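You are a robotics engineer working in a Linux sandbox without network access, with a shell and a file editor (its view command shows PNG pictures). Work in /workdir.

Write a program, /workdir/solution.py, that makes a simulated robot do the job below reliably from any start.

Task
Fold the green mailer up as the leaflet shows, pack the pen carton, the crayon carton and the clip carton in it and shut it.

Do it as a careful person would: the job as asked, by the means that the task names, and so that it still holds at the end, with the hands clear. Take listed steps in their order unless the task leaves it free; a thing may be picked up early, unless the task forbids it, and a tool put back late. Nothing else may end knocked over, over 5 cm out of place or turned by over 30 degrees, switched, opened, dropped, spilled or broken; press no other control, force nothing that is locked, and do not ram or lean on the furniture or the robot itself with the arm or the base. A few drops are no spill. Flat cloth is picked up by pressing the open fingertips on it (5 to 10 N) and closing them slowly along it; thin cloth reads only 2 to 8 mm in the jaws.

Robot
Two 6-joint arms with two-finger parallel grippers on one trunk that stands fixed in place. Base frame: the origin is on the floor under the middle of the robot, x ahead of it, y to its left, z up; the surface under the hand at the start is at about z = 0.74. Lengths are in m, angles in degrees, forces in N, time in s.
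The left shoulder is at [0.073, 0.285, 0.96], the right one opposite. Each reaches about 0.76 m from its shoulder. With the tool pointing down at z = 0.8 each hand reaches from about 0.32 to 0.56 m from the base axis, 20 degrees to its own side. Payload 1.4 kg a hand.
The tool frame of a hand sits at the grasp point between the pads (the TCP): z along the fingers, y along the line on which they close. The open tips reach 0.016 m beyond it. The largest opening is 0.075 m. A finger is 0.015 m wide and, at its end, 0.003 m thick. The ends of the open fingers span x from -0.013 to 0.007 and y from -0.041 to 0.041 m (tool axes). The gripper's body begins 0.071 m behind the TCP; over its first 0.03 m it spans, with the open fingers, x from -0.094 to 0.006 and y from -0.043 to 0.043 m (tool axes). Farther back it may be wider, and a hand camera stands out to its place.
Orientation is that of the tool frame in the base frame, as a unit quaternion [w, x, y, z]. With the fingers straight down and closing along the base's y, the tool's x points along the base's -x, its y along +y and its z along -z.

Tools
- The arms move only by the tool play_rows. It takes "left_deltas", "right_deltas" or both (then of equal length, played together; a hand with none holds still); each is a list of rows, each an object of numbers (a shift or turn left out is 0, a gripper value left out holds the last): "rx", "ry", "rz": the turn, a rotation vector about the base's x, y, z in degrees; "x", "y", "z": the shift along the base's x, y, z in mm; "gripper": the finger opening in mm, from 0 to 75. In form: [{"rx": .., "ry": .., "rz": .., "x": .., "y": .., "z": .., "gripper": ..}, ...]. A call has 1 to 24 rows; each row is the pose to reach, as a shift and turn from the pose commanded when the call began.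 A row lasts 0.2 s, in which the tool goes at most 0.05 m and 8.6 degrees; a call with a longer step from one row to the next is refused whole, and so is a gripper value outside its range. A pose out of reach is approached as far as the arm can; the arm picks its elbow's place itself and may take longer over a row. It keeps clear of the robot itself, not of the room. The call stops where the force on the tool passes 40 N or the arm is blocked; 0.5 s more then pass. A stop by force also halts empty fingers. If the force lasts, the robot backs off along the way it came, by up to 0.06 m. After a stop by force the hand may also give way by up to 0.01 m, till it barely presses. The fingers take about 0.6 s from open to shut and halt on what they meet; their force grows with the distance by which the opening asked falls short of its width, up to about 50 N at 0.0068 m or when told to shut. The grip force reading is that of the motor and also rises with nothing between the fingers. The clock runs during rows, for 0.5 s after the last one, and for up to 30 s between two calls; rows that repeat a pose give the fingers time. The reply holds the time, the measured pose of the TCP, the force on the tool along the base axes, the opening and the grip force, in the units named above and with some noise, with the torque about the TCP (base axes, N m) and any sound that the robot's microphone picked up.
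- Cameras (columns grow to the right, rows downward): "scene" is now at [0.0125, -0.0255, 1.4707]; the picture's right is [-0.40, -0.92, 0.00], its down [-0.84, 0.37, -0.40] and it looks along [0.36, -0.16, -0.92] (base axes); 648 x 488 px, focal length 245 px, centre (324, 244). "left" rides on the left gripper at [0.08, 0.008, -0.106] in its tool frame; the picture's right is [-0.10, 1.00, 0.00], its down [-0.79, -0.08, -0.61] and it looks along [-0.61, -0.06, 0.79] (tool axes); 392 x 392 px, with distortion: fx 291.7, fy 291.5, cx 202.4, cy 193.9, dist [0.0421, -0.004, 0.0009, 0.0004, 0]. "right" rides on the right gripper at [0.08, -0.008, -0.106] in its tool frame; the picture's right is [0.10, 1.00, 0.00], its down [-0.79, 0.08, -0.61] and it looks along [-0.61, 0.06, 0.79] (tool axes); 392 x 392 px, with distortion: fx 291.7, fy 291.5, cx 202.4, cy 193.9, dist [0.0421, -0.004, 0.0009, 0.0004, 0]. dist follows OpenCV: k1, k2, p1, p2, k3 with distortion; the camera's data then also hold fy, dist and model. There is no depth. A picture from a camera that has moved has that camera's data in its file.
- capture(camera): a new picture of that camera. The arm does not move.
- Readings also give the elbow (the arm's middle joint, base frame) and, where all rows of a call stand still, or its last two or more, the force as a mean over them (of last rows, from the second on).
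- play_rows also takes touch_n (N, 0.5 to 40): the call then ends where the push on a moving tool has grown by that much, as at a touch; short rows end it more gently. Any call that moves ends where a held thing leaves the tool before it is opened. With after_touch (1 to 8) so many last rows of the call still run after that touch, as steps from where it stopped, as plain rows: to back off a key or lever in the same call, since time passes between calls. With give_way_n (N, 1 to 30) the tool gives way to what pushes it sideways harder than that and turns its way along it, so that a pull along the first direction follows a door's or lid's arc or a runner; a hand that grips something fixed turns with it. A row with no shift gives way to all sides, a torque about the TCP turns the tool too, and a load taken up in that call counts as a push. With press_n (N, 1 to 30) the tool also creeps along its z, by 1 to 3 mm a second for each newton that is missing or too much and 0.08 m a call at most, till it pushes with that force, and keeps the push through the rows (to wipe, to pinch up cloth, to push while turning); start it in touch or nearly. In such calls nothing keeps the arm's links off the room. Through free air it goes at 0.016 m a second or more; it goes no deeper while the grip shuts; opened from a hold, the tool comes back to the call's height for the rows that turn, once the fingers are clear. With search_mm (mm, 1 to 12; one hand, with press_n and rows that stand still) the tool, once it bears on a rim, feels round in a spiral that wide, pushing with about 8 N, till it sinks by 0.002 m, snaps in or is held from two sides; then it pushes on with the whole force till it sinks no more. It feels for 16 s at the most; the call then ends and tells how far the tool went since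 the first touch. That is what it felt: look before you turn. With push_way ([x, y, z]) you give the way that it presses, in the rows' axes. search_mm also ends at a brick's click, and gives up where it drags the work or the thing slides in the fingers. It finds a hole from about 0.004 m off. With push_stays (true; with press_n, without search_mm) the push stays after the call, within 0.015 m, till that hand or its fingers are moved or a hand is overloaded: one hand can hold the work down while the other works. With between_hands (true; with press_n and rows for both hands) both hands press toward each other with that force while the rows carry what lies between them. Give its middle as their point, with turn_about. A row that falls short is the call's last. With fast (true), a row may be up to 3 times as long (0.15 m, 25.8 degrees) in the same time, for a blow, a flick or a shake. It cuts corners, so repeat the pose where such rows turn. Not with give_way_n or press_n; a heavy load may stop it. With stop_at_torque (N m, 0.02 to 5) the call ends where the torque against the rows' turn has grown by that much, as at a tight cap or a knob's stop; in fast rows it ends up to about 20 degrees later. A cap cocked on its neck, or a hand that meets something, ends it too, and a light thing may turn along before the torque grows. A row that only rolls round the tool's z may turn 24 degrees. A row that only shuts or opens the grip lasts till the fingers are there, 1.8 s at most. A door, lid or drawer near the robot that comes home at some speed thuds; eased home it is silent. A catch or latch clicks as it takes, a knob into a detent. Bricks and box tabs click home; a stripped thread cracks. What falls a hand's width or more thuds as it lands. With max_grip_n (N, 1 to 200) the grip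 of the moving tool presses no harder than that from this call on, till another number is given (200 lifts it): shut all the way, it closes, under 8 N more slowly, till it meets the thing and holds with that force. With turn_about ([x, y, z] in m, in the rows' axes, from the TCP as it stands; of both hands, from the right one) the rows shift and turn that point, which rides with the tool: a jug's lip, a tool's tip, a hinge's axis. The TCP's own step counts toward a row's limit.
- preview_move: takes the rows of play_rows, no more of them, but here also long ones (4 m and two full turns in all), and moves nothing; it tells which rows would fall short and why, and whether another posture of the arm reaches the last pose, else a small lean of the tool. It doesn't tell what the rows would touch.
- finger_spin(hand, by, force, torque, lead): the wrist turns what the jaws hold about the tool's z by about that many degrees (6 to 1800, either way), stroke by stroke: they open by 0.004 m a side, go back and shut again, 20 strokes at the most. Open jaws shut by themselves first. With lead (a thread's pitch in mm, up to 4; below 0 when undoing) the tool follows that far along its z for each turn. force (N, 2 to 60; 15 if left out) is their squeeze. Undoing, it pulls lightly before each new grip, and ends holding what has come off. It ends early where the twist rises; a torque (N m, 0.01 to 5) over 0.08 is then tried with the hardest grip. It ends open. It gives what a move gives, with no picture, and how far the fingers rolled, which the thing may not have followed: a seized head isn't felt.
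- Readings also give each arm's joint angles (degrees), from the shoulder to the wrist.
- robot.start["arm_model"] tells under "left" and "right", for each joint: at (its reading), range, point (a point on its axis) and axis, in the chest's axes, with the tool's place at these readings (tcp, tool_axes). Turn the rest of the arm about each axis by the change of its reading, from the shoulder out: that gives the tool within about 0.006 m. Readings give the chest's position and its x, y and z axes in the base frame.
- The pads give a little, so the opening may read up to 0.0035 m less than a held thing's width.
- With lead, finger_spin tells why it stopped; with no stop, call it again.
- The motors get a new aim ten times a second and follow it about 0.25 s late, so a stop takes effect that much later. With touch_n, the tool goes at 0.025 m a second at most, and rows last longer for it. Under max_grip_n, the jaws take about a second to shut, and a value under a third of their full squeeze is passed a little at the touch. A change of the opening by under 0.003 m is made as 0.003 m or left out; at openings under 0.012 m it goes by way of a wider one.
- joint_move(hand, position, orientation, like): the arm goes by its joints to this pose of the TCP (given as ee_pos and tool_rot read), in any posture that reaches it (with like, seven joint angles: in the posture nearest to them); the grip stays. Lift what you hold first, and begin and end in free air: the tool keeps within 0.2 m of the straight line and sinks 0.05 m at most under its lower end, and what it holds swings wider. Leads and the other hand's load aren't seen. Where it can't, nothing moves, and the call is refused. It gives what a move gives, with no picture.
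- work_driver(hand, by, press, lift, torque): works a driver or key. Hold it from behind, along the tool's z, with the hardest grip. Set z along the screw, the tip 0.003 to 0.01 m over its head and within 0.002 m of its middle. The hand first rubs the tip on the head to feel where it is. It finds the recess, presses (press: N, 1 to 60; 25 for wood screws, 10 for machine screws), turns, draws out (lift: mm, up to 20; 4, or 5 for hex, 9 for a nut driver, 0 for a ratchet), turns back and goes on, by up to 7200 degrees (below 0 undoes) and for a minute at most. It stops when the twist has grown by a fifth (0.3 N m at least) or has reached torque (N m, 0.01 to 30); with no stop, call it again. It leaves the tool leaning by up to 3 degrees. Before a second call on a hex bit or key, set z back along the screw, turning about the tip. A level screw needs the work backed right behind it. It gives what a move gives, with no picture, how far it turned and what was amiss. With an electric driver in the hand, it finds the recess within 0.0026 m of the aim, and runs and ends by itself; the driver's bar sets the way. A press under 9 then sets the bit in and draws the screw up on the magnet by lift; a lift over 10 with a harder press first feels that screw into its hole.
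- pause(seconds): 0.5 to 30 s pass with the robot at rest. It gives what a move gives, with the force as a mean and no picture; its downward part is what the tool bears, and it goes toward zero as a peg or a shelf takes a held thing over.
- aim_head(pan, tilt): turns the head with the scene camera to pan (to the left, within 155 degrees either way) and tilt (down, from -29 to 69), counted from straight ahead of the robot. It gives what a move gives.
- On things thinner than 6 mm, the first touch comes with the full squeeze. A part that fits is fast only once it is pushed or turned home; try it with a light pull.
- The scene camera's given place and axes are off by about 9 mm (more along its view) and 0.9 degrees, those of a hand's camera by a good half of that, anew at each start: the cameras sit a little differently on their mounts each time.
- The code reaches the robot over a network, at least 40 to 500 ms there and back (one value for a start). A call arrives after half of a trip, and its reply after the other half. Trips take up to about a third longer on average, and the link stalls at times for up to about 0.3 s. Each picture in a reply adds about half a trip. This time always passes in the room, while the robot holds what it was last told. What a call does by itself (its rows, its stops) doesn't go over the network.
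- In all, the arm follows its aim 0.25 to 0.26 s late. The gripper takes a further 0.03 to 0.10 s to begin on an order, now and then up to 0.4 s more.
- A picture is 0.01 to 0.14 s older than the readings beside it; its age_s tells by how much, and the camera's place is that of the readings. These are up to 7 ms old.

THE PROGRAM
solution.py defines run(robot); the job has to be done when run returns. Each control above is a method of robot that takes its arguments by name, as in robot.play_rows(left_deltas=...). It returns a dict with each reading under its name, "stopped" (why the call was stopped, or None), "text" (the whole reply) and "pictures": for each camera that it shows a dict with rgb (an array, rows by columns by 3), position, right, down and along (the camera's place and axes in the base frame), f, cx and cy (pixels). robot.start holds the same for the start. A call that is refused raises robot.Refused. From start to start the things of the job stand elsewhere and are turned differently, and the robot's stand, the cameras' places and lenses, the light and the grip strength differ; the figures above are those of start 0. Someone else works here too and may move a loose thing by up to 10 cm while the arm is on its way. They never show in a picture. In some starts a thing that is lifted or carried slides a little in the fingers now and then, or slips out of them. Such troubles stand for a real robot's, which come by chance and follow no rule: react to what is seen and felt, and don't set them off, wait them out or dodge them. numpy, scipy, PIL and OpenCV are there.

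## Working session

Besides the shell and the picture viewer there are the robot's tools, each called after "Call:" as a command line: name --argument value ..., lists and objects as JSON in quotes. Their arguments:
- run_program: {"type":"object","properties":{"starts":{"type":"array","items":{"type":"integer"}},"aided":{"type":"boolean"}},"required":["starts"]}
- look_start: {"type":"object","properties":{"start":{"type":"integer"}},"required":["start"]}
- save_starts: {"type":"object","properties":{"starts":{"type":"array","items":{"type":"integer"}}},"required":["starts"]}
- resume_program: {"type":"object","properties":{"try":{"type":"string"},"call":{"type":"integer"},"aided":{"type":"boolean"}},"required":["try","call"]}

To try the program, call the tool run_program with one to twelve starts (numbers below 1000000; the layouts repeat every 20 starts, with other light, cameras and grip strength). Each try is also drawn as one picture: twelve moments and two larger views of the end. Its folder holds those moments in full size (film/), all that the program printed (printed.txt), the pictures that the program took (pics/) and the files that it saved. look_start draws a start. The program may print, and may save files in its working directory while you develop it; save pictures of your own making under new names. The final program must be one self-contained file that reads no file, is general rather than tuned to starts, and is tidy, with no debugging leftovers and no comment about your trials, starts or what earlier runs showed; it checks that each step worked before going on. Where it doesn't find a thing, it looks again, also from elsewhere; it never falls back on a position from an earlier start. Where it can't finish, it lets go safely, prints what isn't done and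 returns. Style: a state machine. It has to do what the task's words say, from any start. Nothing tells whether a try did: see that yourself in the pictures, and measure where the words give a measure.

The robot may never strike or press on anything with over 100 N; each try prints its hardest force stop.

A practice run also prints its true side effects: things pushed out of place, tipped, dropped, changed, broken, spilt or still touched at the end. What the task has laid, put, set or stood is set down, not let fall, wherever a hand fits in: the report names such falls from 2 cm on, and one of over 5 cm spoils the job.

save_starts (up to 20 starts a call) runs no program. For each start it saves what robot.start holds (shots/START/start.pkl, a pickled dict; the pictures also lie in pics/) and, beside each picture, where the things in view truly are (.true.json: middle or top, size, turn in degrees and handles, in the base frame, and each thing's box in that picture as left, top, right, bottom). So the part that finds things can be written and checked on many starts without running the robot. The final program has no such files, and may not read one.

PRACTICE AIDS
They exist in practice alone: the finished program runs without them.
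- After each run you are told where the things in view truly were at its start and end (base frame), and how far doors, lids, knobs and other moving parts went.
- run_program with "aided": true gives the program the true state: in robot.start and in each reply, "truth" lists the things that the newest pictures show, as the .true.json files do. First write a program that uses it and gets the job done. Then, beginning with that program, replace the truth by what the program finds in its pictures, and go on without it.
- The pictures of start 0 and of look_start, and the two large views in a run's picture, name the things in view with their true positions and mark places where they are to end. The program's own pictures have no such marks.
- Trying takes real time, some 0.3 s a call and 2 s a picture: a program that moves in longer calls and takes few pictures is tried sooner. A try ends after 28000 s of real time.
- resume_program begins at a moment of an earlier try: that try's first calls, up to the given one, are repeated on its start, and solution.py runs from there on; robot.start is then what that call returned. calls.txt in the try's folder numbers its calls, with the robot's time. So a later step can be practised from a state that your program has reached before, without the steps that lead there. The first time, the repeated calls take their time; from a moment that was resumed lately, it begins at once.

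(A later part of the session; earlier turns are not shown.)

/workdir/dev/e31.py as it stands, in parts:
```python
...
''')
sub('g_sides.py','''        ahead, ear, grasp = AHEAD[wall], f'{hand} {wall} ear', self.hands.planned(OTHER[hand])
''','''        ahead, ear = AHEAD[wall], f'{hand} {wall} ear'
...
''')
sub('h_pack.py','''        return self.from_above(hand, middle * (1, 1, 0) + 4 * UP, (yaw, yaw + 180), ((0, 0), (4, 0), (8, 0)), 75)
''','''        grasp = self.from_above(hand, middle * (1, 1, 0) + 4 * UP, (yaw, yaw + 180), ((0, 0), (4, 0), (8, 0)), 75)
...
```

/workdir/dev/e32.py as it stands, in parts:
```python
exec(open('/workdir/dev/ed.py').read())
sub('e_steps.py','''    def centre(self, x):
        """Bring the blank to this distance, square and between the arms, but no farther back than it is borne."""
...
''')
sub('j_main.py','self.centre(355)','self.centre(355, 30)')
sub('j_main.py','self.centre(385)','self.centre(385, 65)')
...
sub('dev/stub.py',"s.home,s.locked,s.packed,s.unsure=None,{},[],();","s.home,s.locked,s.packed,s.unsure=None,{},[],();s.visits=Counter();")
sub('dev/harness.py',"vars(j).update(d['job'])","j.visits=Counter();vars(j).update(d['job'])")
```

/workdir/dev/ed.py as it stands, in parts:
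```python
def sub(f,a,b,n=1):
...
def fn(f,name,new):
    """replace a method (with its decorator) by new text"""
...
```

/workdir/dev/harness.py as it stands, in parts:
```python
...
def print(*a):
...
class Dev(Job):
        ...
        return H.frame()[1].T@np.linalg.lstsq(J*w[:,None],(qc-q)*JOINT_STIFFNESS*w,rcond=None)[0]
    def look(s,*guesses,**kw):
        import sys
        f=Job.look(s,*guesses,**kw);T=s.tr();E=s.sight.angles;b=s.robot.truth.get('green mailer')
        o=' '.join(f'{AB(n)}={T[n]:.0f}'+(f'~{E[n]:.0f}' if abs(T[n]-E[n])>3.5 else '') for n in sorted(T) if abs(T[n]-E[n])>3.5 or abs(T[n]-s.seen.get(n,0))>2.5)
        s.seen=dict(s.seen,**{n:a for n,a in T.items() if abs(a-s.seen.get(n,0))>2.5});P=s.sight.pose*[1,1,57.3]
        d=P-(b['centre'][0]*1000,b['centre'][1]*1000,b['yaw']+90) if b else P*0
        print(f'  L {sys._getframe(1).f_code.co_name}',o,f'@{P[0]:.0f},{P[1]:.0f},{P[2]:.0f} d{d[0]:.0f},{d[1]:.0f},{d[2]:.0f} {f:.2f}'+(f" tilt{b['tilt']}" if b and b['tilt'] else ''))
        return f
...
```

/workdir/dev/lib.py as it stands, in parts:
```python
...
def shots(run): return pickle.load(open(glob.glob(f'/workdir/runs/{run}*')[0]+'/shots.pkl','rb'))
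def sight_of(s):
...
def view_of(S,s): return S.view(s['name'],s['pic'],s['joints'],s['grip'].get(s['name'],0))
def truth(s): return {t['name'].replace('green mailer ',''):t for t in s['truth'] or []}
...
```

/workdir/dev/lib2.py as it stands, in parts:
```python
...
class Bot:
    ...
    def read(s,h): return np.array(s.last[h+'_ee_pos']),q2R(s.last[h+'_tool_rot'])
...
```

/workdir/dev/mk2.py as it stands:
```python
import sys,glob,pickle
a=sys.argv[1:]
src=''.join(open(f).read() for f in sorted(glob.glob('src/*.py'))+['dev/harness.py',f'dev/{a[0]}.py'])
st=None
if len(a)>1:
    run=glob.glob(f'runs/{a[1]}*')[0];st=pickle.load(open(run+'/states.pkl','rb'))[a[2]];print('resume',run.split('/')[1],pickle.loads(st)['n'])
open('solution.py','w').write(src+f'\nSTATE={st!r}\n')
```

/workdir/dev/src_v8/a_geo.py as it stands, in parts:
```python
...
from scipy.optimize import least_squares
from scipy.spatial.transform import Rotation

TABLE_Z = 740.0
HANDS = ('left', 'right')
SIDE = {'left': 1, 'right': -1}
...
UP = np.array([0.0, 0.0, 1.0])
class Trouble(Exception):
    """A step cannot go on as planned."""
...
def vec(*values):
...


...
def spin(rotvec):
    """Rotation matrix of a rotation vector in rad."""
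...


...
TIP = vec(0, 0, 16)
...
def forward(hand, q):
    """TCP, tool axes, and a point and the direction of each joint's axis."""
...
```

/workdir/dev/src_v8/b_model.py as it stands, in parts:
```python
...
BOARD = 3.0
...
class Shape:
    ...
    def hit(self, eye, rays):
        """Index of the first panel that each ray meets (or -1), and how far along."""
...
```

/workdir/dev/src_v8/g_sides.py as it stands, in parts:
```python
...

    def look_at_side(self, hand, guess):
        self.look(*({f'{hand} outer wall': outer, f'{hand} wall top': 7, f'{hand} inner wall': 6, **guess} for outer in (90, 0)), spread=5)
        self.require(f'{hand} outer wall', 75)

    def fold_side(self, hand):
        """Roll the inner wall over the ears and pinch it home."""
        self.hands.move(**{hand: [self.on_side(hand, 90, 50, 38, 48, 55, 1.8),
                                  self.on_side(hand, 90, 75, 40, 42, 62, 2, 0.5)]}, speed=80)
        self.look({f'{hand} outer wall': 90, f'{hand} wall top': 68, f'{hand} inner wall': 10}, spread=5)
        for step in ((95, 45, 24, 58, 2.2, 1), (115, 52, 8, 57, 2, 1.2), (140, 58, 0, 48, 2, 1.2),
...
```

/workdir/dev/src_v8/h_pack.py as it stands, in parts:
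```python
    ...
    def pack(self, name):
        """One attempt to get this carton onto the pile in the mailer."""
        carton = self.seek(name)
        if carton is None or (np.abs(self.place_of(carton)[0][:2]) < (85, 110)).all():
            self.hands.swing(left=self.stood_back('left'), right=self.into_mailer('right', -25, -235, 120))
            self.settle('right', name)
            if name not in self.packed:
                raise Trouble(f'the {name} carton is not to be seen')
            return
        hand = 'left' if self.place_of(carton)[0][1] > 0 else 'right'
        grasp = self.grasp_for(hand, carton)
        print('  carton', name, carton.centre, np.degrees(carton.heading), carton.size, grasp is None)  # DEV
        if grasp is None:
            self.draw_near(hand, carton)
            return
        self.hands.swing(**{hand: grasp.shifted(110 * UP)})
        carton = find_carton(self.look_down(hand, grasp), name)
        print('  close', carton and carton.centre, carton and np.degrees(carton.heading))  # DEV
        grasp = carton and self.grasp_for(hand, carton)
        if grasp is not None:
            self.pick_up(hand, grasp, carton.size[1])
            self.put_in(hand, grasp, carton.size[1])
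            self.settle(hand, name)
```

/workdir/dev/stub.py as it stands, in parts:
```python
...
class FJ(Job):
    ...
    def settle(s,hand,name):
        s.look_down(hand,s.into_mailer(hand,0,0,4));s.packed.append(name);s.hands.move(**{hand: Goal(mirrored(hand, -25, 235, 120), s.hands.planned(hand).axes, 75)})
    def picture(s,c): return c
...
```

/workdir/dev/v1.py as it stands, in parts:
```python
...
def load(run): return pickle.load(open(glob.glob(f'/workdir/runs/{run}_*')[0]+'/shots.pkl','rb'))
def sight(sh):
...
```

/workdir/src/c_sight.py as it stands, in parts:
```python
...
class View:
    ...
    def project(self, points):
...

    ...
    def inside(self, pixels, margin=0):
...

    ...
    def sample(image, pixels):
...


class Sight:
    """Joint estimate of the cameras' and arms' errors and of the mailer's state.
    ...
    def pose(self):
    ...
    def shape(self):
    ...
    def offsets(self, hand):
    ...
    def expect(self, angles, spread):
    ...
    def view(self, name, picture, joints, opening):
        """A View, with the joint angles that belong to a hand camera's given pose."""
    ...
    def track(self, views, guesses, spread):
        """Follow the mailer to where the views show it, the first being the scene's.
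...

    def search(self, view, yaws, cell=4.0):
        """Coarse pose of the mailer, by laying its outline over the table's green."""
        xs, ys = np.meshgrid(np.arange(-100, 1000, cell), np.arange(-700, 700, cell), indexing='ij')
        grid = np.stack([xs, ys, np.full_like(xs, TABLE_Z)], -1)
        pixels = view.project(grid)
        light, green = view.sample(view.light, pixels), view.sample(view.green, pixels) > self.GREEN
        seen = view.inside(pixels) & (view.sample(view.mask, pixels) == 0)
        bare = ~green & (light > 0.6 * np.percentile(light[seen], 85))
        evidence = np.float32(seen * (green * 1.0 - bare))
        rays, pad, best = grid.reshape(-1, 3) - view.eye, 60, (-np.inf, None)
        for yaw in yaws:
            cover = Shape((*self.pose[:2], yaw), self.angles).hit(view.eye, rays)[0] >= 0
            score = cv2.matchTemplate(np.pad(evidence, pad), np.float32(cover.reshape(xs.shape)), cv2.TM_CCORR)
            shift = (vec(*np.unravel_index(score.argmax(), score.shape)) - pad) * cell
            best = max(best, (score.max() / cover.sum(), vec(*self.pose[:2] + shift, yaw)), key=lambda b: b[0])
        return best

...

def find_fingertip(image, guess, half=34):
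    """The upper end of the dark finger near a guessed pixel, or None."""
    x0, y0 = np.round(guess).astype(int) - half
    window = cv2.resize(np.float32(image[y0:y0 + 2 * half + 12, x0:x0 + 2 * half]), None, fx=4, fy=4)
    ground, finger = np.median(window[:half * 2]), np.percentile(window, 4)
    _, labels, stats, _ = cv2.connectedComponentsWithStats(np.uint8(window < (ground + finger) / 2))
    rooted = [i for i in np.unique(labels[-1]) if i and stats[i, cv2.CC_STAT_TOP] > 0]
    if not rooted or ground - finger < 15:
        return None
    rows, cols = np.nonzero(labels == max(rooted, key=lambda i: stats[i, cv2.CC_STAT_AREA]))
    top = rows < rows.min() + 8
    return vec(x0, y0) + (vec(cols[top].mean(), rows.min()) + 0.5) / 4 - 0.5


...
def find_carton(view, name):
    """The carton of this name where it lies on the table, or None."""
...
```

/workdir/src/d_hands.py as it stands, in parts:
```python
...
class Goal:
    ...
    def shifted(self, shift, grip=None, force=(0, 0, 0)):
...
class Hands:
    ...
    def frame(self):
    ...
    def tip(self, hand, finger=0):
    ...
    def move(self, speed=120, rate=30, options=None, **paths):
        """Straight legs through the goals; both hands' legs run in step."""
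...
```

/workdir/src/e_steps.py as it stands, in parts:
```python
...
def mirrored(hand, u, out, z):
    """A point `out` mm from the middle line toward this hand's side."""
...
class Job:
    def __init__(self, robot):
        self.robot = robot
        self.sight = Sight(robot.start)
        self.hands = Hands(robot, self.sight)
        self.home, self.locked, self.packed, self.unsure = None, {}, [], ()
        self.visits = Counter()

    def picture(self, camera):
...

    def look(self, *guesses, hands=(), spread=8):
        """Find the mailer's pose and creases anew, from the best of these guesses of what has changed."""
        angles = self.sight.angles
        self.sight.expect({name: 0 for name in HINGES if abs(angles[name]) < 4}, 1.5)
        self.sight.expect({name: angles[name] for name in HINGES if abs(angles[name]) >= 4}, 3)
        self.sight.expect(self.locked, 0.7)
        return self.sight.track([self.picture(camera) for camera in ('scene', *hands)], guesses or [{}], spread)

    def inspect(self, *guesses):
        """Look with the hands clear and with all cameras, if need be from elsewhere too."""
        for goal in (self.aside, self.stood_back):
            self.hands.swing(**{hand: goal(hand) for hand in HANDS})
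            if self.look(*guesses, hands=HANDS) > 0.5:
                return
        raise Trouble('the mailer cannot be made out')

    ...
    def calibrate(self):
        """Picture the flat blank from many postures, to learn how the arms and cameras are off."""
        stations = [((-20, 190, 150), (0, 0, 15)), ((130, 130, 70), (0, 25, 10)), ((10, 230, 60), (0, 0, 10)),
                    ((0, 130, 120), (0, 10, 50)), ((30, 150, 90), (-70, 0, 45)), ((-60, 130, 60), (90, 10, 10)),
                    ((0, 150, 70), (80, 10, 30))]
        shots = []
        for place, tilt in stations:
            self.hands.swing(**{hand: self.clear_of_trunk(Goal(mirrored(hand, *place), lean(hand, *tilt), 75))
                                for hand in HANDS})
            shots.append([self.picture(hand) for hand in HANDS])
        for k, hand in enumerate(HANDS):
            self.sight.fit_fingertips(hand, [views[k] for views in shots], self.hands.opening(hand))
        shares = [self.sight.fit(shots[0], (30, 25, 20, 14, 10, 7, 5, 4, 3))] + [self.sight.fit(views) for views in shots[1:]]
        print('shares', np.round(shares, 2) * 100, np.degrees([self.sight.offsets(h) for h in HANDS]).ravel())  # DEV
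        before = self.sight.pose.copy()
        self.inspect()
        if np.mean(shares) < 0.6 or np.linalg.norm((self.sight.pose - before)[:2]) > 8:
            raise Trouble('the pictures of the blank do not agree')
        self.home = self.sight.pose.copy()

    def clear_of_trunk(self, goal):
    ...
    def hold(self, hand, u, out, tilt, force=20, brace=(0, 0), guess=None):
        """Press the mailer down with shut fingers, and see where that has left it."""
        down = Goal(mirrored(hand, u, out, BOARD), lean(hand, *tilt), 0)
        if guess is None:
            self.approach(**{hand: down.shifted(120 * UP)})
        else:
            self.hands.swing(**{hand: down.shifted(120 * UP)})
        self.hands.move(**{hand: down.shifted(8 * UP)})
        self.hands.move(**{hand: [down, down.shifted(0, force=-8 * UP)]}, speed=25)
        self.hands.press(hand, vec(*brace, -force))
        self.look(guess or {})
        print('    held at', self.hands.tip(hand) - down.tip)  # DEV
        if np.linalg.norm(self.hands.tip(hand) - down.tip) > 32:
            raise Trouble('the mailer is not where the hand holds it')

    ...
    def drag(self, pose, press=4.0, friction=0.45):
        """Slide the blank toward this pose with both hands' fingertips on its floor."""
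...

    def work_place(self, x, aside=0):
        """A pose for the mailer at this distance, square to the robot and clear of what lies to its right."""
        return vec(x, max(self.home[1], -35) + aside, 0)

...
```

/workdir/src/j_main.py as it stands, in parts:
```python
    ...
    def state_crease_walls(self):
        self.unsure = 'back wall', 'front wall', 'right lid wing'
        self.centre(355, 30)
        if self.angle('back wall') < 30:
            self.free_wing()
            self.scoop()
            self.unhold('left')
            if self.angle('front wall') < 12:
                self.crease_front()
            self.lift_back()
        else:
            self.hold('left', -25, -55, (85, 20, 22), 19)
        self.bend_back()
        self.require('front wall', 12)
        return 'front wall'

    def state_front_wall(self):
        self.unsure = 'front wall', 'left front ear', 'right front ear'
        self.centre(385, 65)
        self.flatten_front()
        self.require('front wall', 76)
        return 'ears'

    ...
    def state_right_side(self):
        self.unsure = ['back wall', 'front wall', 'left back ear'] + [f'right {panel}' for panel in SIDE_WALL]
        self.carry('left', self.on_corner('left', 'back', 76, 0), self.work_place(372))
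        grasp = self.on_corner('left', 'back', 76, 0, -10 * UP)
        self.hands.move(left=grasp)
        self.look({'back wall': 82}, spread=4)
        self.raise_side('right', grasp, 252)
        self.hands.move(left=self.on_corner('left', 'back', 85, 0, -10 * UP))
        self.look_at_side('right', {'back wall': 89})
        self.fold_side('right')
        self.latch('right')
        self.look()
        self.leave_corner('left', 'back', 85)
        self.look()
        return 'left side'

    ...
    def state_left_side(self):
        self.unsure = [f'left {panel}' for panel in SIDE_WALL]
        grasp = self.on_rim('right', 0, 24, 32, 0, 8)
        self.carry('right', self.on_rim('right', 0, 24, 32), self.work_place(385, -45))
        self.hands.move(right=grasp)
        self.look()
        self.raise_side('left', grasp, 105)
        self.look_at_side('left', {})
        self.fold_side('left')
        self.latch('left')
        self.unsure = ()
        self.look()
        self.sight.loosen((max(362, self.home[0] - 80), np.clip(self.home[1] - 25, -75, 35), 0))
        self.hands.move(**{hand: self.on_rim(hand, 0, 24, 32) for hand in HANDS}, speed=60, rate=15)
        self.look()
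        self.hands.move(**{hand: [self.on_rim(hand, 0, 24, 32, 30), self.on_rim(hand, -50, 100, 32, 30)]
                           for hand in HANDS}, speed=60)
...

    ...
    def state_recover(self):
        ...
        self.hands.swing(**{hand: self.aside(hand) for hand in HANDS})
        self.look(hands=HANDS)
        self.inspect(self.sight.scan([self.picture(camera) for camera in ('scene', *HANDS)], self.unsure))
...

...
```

View /workdir/v/a.png

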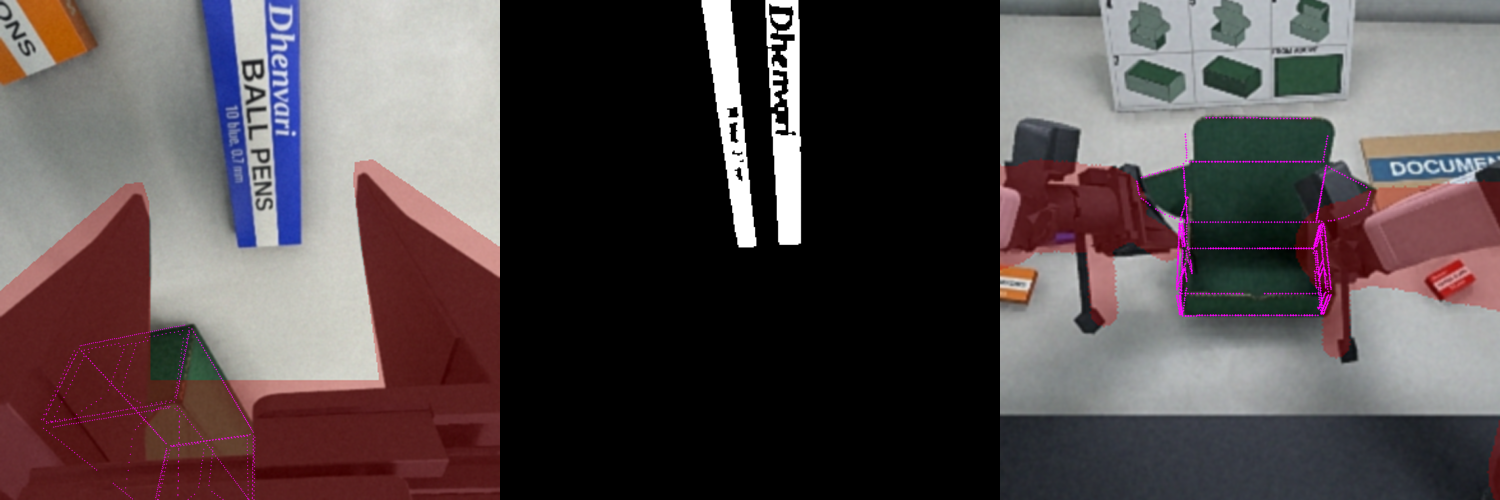

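```bash
cd /workdir; cat > /tmp/e1.py <<'EOF'
exec(open('/workdir/dev/ed.py').read())
sub('c_sight.py','''def find_fingertip(image''','''def table_edge(view):
    """How far ahead of the robot the light table top begins, as far as the trunk lets that be seen."""
    xs, ys = np.meshgrid(np.arange(150, 420, 2.0), np.arange(-400, 341, 10.0), indexing='ij')
    pixels = view.project(np.stack([xs, ys, np.full_like(xs, TABLE_Z)], -1))
    light, green = view.sample(view.light, pixels), view.sample(view.green, pixels) > Sight.GREEN
    bare = light > 0.7 * np.percentile(light[~green], 80)
    first = (bare | green).argmax(0)
    shown = np.flatnonzero(bare[first, np.arange(len(first))])
    if len(shown) < 10:
        raise Trouble('the edge of the table is not to be seen')
    return theilslopes(xs[first[shown], 0], ys[0, shown], method='joint').intercept


def find_fingertip(image''')
sub('a_geo.py','from scipy.spatial.transform import Rotation\n','from scipy.spatial.transform import Rotation\nfrom scipy.stats import theilslopes\n')
sub('c_sight.py','''    def search(self, view''','''    def green_share(self, view, points):
        """Of these points, the share that shows green though the mailer is not thought to cover it."""
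        pixels = view.project(points)
        free = view.inside(pixels) & (view.sample(view.mask, pixels) == 0) & (self.shape().hit(view.eye, points - view.eye)[0] < 0)
        return (free & (view.sample(view.green, pixels) > self.GREEN)).sum() / max(free.sum(), 20)

    def search(self, view''')
EOF
python3 /tmp/e1.py; cat > /tmp/a.py <<'EOF'
exec(open('/workdir/dev/lib.py').read())
for k in range(20):
    SS=pickle.load(open(f'/tmp/sv{k}.pkl','rb'));S=sight_of(SS[18]);v=view_of(S,SS[15]) if SS[15]['name']=='scene' else view_of(S,SS[0])
    print(k,round(table_edge(v)),round(table_edge(view_of(S,SS[0]))),S.pose[0].round(),end=' | ')
print()
for d in sorted(glob.glob('runs/104_*')):
    SS=pickle.load(open(d+'/shots.pkl','rb'));out=[]
    for s in SS:
        if s['name']!='scene': continue
        T=truth(s)
        for h in HANDS:
            a=T.get(f'{h} outer wall',{}).get('now');b=T.get(f'{h} wall top',{}).get('now')
            q=s['joints'][h]
            S=sight_of(s);p,R=forward(h,q+S.offsets(h))[:2];tip=(p+R@TIP-vec(*S.pose[:2],TABLE_Z))@spin(UP*S.pose[2])
            if a is not None and b is not None and b<30 and abs(tip[0])<20 and s['grip'][h]<30 and ((a>80 and abs(tip[2]-107)<10) or (a<15 and abs(abs(tip[1])-250)<25 and tip[2]<30)):
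                S.expect({f'{h} outer wall':90,f'{h} wall top':7,f'{h} inner wall':6},5);v=view_of(S,s)
                pts=np.array([(u,SIDE[h]*o,BOARD) for u in range(-44,45,8) for o in range(130,245,8)],float)@spin(UP*S.pose[2]).T+vec(*S.pose[:2],TABLE_Z)
                out.append(f'{h[0]}{a:.0f}:{S.green_share(v,pts):.2f}')
    print(d[-4:],*out)
EOF
python3 /tmp/a.py
```

```text
0 190 184 245.0 | 1 174 173 258.0 | 2 190 190 311.0 | 3 240 240 361.0 | 4 239 239 371.0 | 5 191 191 350.0 | 6 180 180 300.0 | 7 243 242 347.0 | 8 228 228 365.0 | 9 291 290 446.0 | 10 192 191 283.0 | 11 197 196 288.0 | 12 178 178 325.0 | 13 184 184 335.0 | 14 199 198 305.0 | 15 190 190 336.0 | 16 182 180 261.0 | 17 227 226 384.0 | 18 281 281 380.0 | 19 191 189 268.0 | 
1001 r0:0.94 r8:0.84 r88:0.00 r89:0.00 l0:1.00 l8:0.95 l90:0.00 l90:0.00
1009 r0:0.92 r10:0.81 r90:0.00 r90:0.00 l0:1.00 l9:0.96 l89:0.00 l89:0.00
1012 r0:0.87 r10:0.82 r88:0.00 r89:0.00 l0:1.00 l8:0.96 l89:0.00 l89:0.00
1013 r0:0.89 r10:0.84 r90:0.00 r90:0.00 l0:1.00 l8:0.96 l89:0.00 l89:0.00 l89:0.00 l90:0.00 l90:0.00
1014 r0:0.96 r9:0.85 r88:0.00 r89:0.00 l0:1.00 l9:0.95 l90:0.00 l90:0.00
1015 r0:0.94 r9:0.84 r87:0.00 r88:0.00 l0:1.00 l8:0.95 l89:0.00 l89:0.00
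1016 r0:0.95 r9:0.90 r90:0.00 r90:0.00 l-0:1.00 l9:0.98 l90:0.00 l90:0.00
1017 r0:0.89 r9:0.83 r88:0.00 r89:0.00 l0:1.00 l9:0.98 l90:0.00 l90:0.00
1018
1019 r0:0.98 r8:0.90 r88:0.00 r90:0.00 l0:1.00 l9:0.95 l88:0.00 l88:0.00 l88:0.00 l90:0.00 l90:0.00
```

```bash
cd /workdir; cat > /tmp/e1.py <<'EOF'
exec(open('/workdir/dev/ed.py').read())
sub('e_steps.py','''    def look(self, *guesses, hands=(), spread=8):
        """Find the mailer's pose and creases anew, from the best of these guesses of what has changed."""
''','''    def track(self, guesses=(), hands=(), spread=8):
        """Find the mailer's pose and creases anew, from the best of these guesses of what has changed.

        Gives the share of its outline that fits the pictures.
        """
''')
sub('e_steps.py','''    def inspect(self, *guesses):''','''    def look(self, *guesses, hands=(), spread=8):
        if self.track(guesses, hands, spread) < 0.25:
            raise Trouble('the mailer is lost from sight')

    def inspect(self, *guesses):''')
sub('e_steps.py',"if self.look(*guesses, hands=HANDS) > 0.5:","if self.track(guesses, HANDS) > 0.5:")
sub('j_main.py',"self.look(hands=HANDS)","self.track(hands=HANDS)")
sub('e_steps.py',"self.home, self.locked, self.packed, self.unsure = None, {}, [], ()","self.home, self.edge = None, None\n        self.locked, self.packed, self.unsure = {}, [], ()")
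sub('e_steps.py',"        self.home = self.sight.pose.copy()\n","        self.edge = table_edge(self.picture('scene'))\n        self.home = self.sight.pose.copy()\n")
sub('e_steps.py',"""        print('    held at', self.hands.tip(hand) - down.tip)  # DEV
        if np.linalg.norm(self.hands.tip(hand) - down.tip) > 32:
""","""        miss = self.hands.tip(hand) - down.tip
        print('    held at', miss)  # DEV
        if np.linalg.norm(miss) > 32 or miss[2] < -10:
""")
fn('e_steps.py','work_place','''
    def work_place(self, x, aside=0, room=72):
        """A pose for the mailer at this distance, but with `room` to the table's edge, clear of what lies to its right."""
        return vec(max(x, self.edge + room), max(self.home[1], -35) + aside, 0)
''')
fn('e_steps.py','centre','''
    def centre(self, x, room):
        """Bring the blank to its work place, square and between the arms."""
        target = self.work_place(x, room=room)
        for slack in (1, 1, 1.3, 1.6, 2):
            if (np.abs(self.sight.pose - target) < slack * vec(12, 20, 0.08)).all() and self.sight.pose[0] > self.edge + room - 12:
                return
            self.drag(target)
            self.inspect()
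        raise Trouble('the blank will not slide')
''')
sub('j_main.py',"self.centre(355, 30)","self.centre(355, 125)")
sub('j_main.py',"self.centre(385, 65)","self.centre(385, 90)")
sub('j_main.py',"(max(362, self.home[0] - 80), np.clip","(max(362, self.edge + 72), np.clip")
fn('g_sides.py','look_at_side','''
    def look_at_side(self, hand, guess):
        """See that the side flap stands, and no longer lies on the table."""
        self.look({f'{hand} outer wall': 90, f'{hand} wall top': 7, f'{hand} inner wall': 6, **guess}, spread=5)
        origin, axes = self.hands.frame()
        flap = np.array([mirrored(hand, u, out, BOARD) for u in range(-44, 45, 8) for out in range(130, 245, 8)])
        if self.sight.green_share(self.picture('scene'), origin + flap @ axes.T) > 0.4:
            raise Trouble(f'the {hand} side flap has not come up')
''')
fn('h_pack.py','look_down','''
    def look_down(self, hand, goal, shift=30):
        """A picture of what a hand would grip at this goal, from over it and `shift` toward its camera."""
        self.hands.move(**{hand: goal.shifted(110 * UP + shift * goal.axes[:, 0], 75)})
        return self.picture(hand)
''')
sub('h_pack.py',"""        carton = find_carton(self.look_down(hand, grasp), name)
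""","""        carton = next(filter(None, (find_carton(self.look_down(hand, grasp, shift), name) for shift in (40, 70, 10))), None)
""")
sub('dev/harness.py',"def look(s,*guesses,**kw):","def track(s,*guesses,**kw):")
sub('dev/harness.py',"f=Job.look(s,*guesses,**kw)","f=Job.track(s,*guesses,**kw)")
sub('dev/harness.py',"sys._getframe(1).f_code.co_name","sys._getframe(1+(sys._getframe(1).f_code.co_name=='look')).f_code.co_name")
EOF
python3 /tmp/e1.py; sed -i "s/print(f'  L {sys._getframe(1+(sys._getframe(1).f_code.co_name=='look')).f_code.co_name}'/print('  L '+sys._getframe(1+(sys._getframe(1).f_code.co_name=='look')).f_code.co_name/" dev/harness.py; grep -n "L '" dev/harness.py | cut -c1-120; cat dev/stub.py; grep -n "home" src/*.py
```

```text
58:        print('  L '+sys._getframe(1+(sys._getframe(1).f_code.co_name=='look')).f_code.co_name,o,f'@{P[0]:.0f},{P[1]:
exec(open('/workdir/dev/chk.py').read())
import sys,json,traceback
def where(): return '>'.join(f.name for f in traceback.extract_stack()[2:] if f.name not in('run','<module>','play','send','where','move','swing','report','sim','scan'))[-50:]
class FH(Hands):
    def __init__(s,robot,sight):
        Hands.__init__(s,robot,sight);s.q={h:a.q for h,a in s.arms.items()};s.g={h:75 for h in HANDS};s.msgs={};s.rows=0
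    def joints(s): return dict(s.q)
    def tool(s,hand,planned=False): return Hands.tool(s,hand,True)
    def opening(s,hand): return s.fake.get(hand,max(s.arms[hand].grip,4.5))
    fake={}
    def press(s,*a): pass
    def ease(s,h): pass
    def resync(s,h): pass
    def report(s,k,v):
        k=(where(),k);s.msgs[k]=min(v,s.msgs.get(k,1e9))
    def play(s,rows,options=None):
        free=traceback.extract_stack()[-2].name=='swing';n=len(next(iter(rows.values())));s.rows+=n;s.sounds.append('click')
        o,A=s.frame();fr=fold_frames(s.sight.angles)
        for i in range(n):
            for h in rows: s.q[h],s.g[h]=rows[h][i]
            sp={h:spheres(h,s.q[h]) for h in HANDS}
            gap=(np.linalg.norm(sp['left'][:,None]-sp['right'],axis=-1)-KO[:,4][:,None]-KO[:,4]).min()
            if gap<8: s.report('gap',gap)
            for h in rows:
                q=s.q[h];body=(np.maximum(sp[h][:,0]-163,sp[h][:,2]-842)-KO[:,4]).min()
                if body<8: s.report(h[0]+' robot',body)
                if np.degrees(q[2])<30: s.report(h[0]+' J3',np.degrees(q[2]))
                if free:
                    C,T=cloud(s.g[h]);p,R=forward(h,q)[:2];X=(p+C@R.T-o)@A
                    if X[:,2].min()<22: s.report(h[0]+' low',X[:,2].min())
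                    for k,nm in enumerate(NAMES):
                        L=(X-fr[nm][1])@fr[nm][0];c=np.clip(np.round(L[:,:2]*2+700),0,1399).astype(int)
                        d=np.hypot(DM[k][c[:,1],c[:,0]],np.maximum(np.abs(L[:,2]-1.5)-1.5,0))
                        if d.min()<8: s.report(f'{h[0]} {T[d.argmin()]}>{AB(nm)}',d.min())
class FJ(Job):
    def __init__(s,start,things):
        s.robot=s;s.start=start;s.n=0;s.sight=Sight(start);s.hands=FH(s,s.sight);Job_init(s);s.T=things
    def aim_head(s,**k): pass
    def note(s,*a): pass
    def ckpt(s,*a): pass
    def note_trouble(s,e): raise e
    def settle(s,hand,name):
        s.look_down(hand,s.into_mailer(hand,0,0,4));s.packed.append(name);s.hands.move(**{hand: Goal(mirrored(hand, -25, 235, 120), s.hands.planned(hand).axes, 75)})
    def picture(s,c): return c
    def look(s,*g,**k):
        s.sight.expect(s.locked,1);s.sight.expect(g[0] if g else {},1);return 1
    def survey(s):
        t=s.T['green mailer'];s.sight.loosen((t['centre'][0]*1000,t['centre'][1]*1000,np.radians(t['yaw']+90)));s.home=s.sight.pose.copy()
        s.hands.swing(**{hand: s.over_table(hand, 270, 400, 200, 70, 0, 15) for hand in HANDS})
        s.sight.fit_fingertips=lambda *a:1;s.sight.fit=lambda *a:1
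        s.C={n:Carton(vec(*s.T[n+' carton']['centre'])*1000,np.radians(s.T[n+' carton']['yaw']),CARTONS[n]) for n in CARTONS}
        if len(sys.argv)>2: s.C['pen'].centre[:2]+=eval(sys.argv[2])
    def draw_near(s,hand,c):
        Job.draw_near(s,hand,c);o,A=s.hands.frame();c.centre[:2]=(o+A@s.hands.tip(hand))[:2]
    def pick_up(s,hand,grasp,width):
        s.hands.fake={hand:width};Job.pick_up(s,hand,grasp,width)
    def pack(s,n):
        Job.pack(s,n);s.hands.fake={}
def Job_init(s):
    import inspect
    s.home,s.locked,s.packed,s.unsure=None,{},[],();s.visits=Counter();s.Refused=KeyError;s.tries=__import__('collections').Counter()
_print=print
def sim(k):
    global find_carton,print
    things={}
    for f in glob.glob(f'/workdir/shots/{k}/pics/*.true.json'):
        for t in json.load(open(f))['things']: things[t['name']]=t
    j=FJ(pickle.load(open(f'/workdir/shots/{k}/start.pkl','rb')),things);log=[]
    find_carton=lambda v,n,level=0:j.C[n]
    print=lambda *a:log.append(' '.join(map(str,a)))
    try: j.run()
    except Trouble as e: _print('TROUBLE',e,[f.name for f in traceback.extract_tb(e.__traceback__)][2:])
    print=_print
    print('==',k,'rows',j.hands.rows,'drawn',sum(l.endswith('True') for l in log),[l for l in log if 'rouble' in l or 'not done' in l.lower()][:3])
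    w={}
    for (a,b),v in j.hands.msgs.items(): w.setdefault(a,[]).append(f'{b}:{v:.0f}')
    for a,b in w.items():
        if (a,str(b)) not in SEEN: print('  ',a,' '.join(b))
        SEEN.add((a,str(b)))
SEEN=set()
for k in eval(sys.argv[1]): sim(k)
src/e_steps.py:47:        self.home, self.edge = None, None
src/e_steps.py:140:        self.home = self.sight.pose.copy()
src/e_steps.py:229:        return vec(max(x, self.edge + room), max(self.home[1], -35) + aside, 0)
src/g_sides.py:126:        """Roll the inner wall over the ears and pinch it home."""
src/j_main.py:96:        self.sight.loosen((max(362, self.edge + 72), np.clip(self.home[1] - 25, -75, 35), 0))
src/j_main.py:149:        if self.home is None:
```

```bash
cd /workdir; python3 dev/mk2.py full; python3 -c "import ast;ast.parse(open('solution.py').read())"; rm -rf runs/0[0-7]*; du -sh runs
```

```text
9.4G	runs
```

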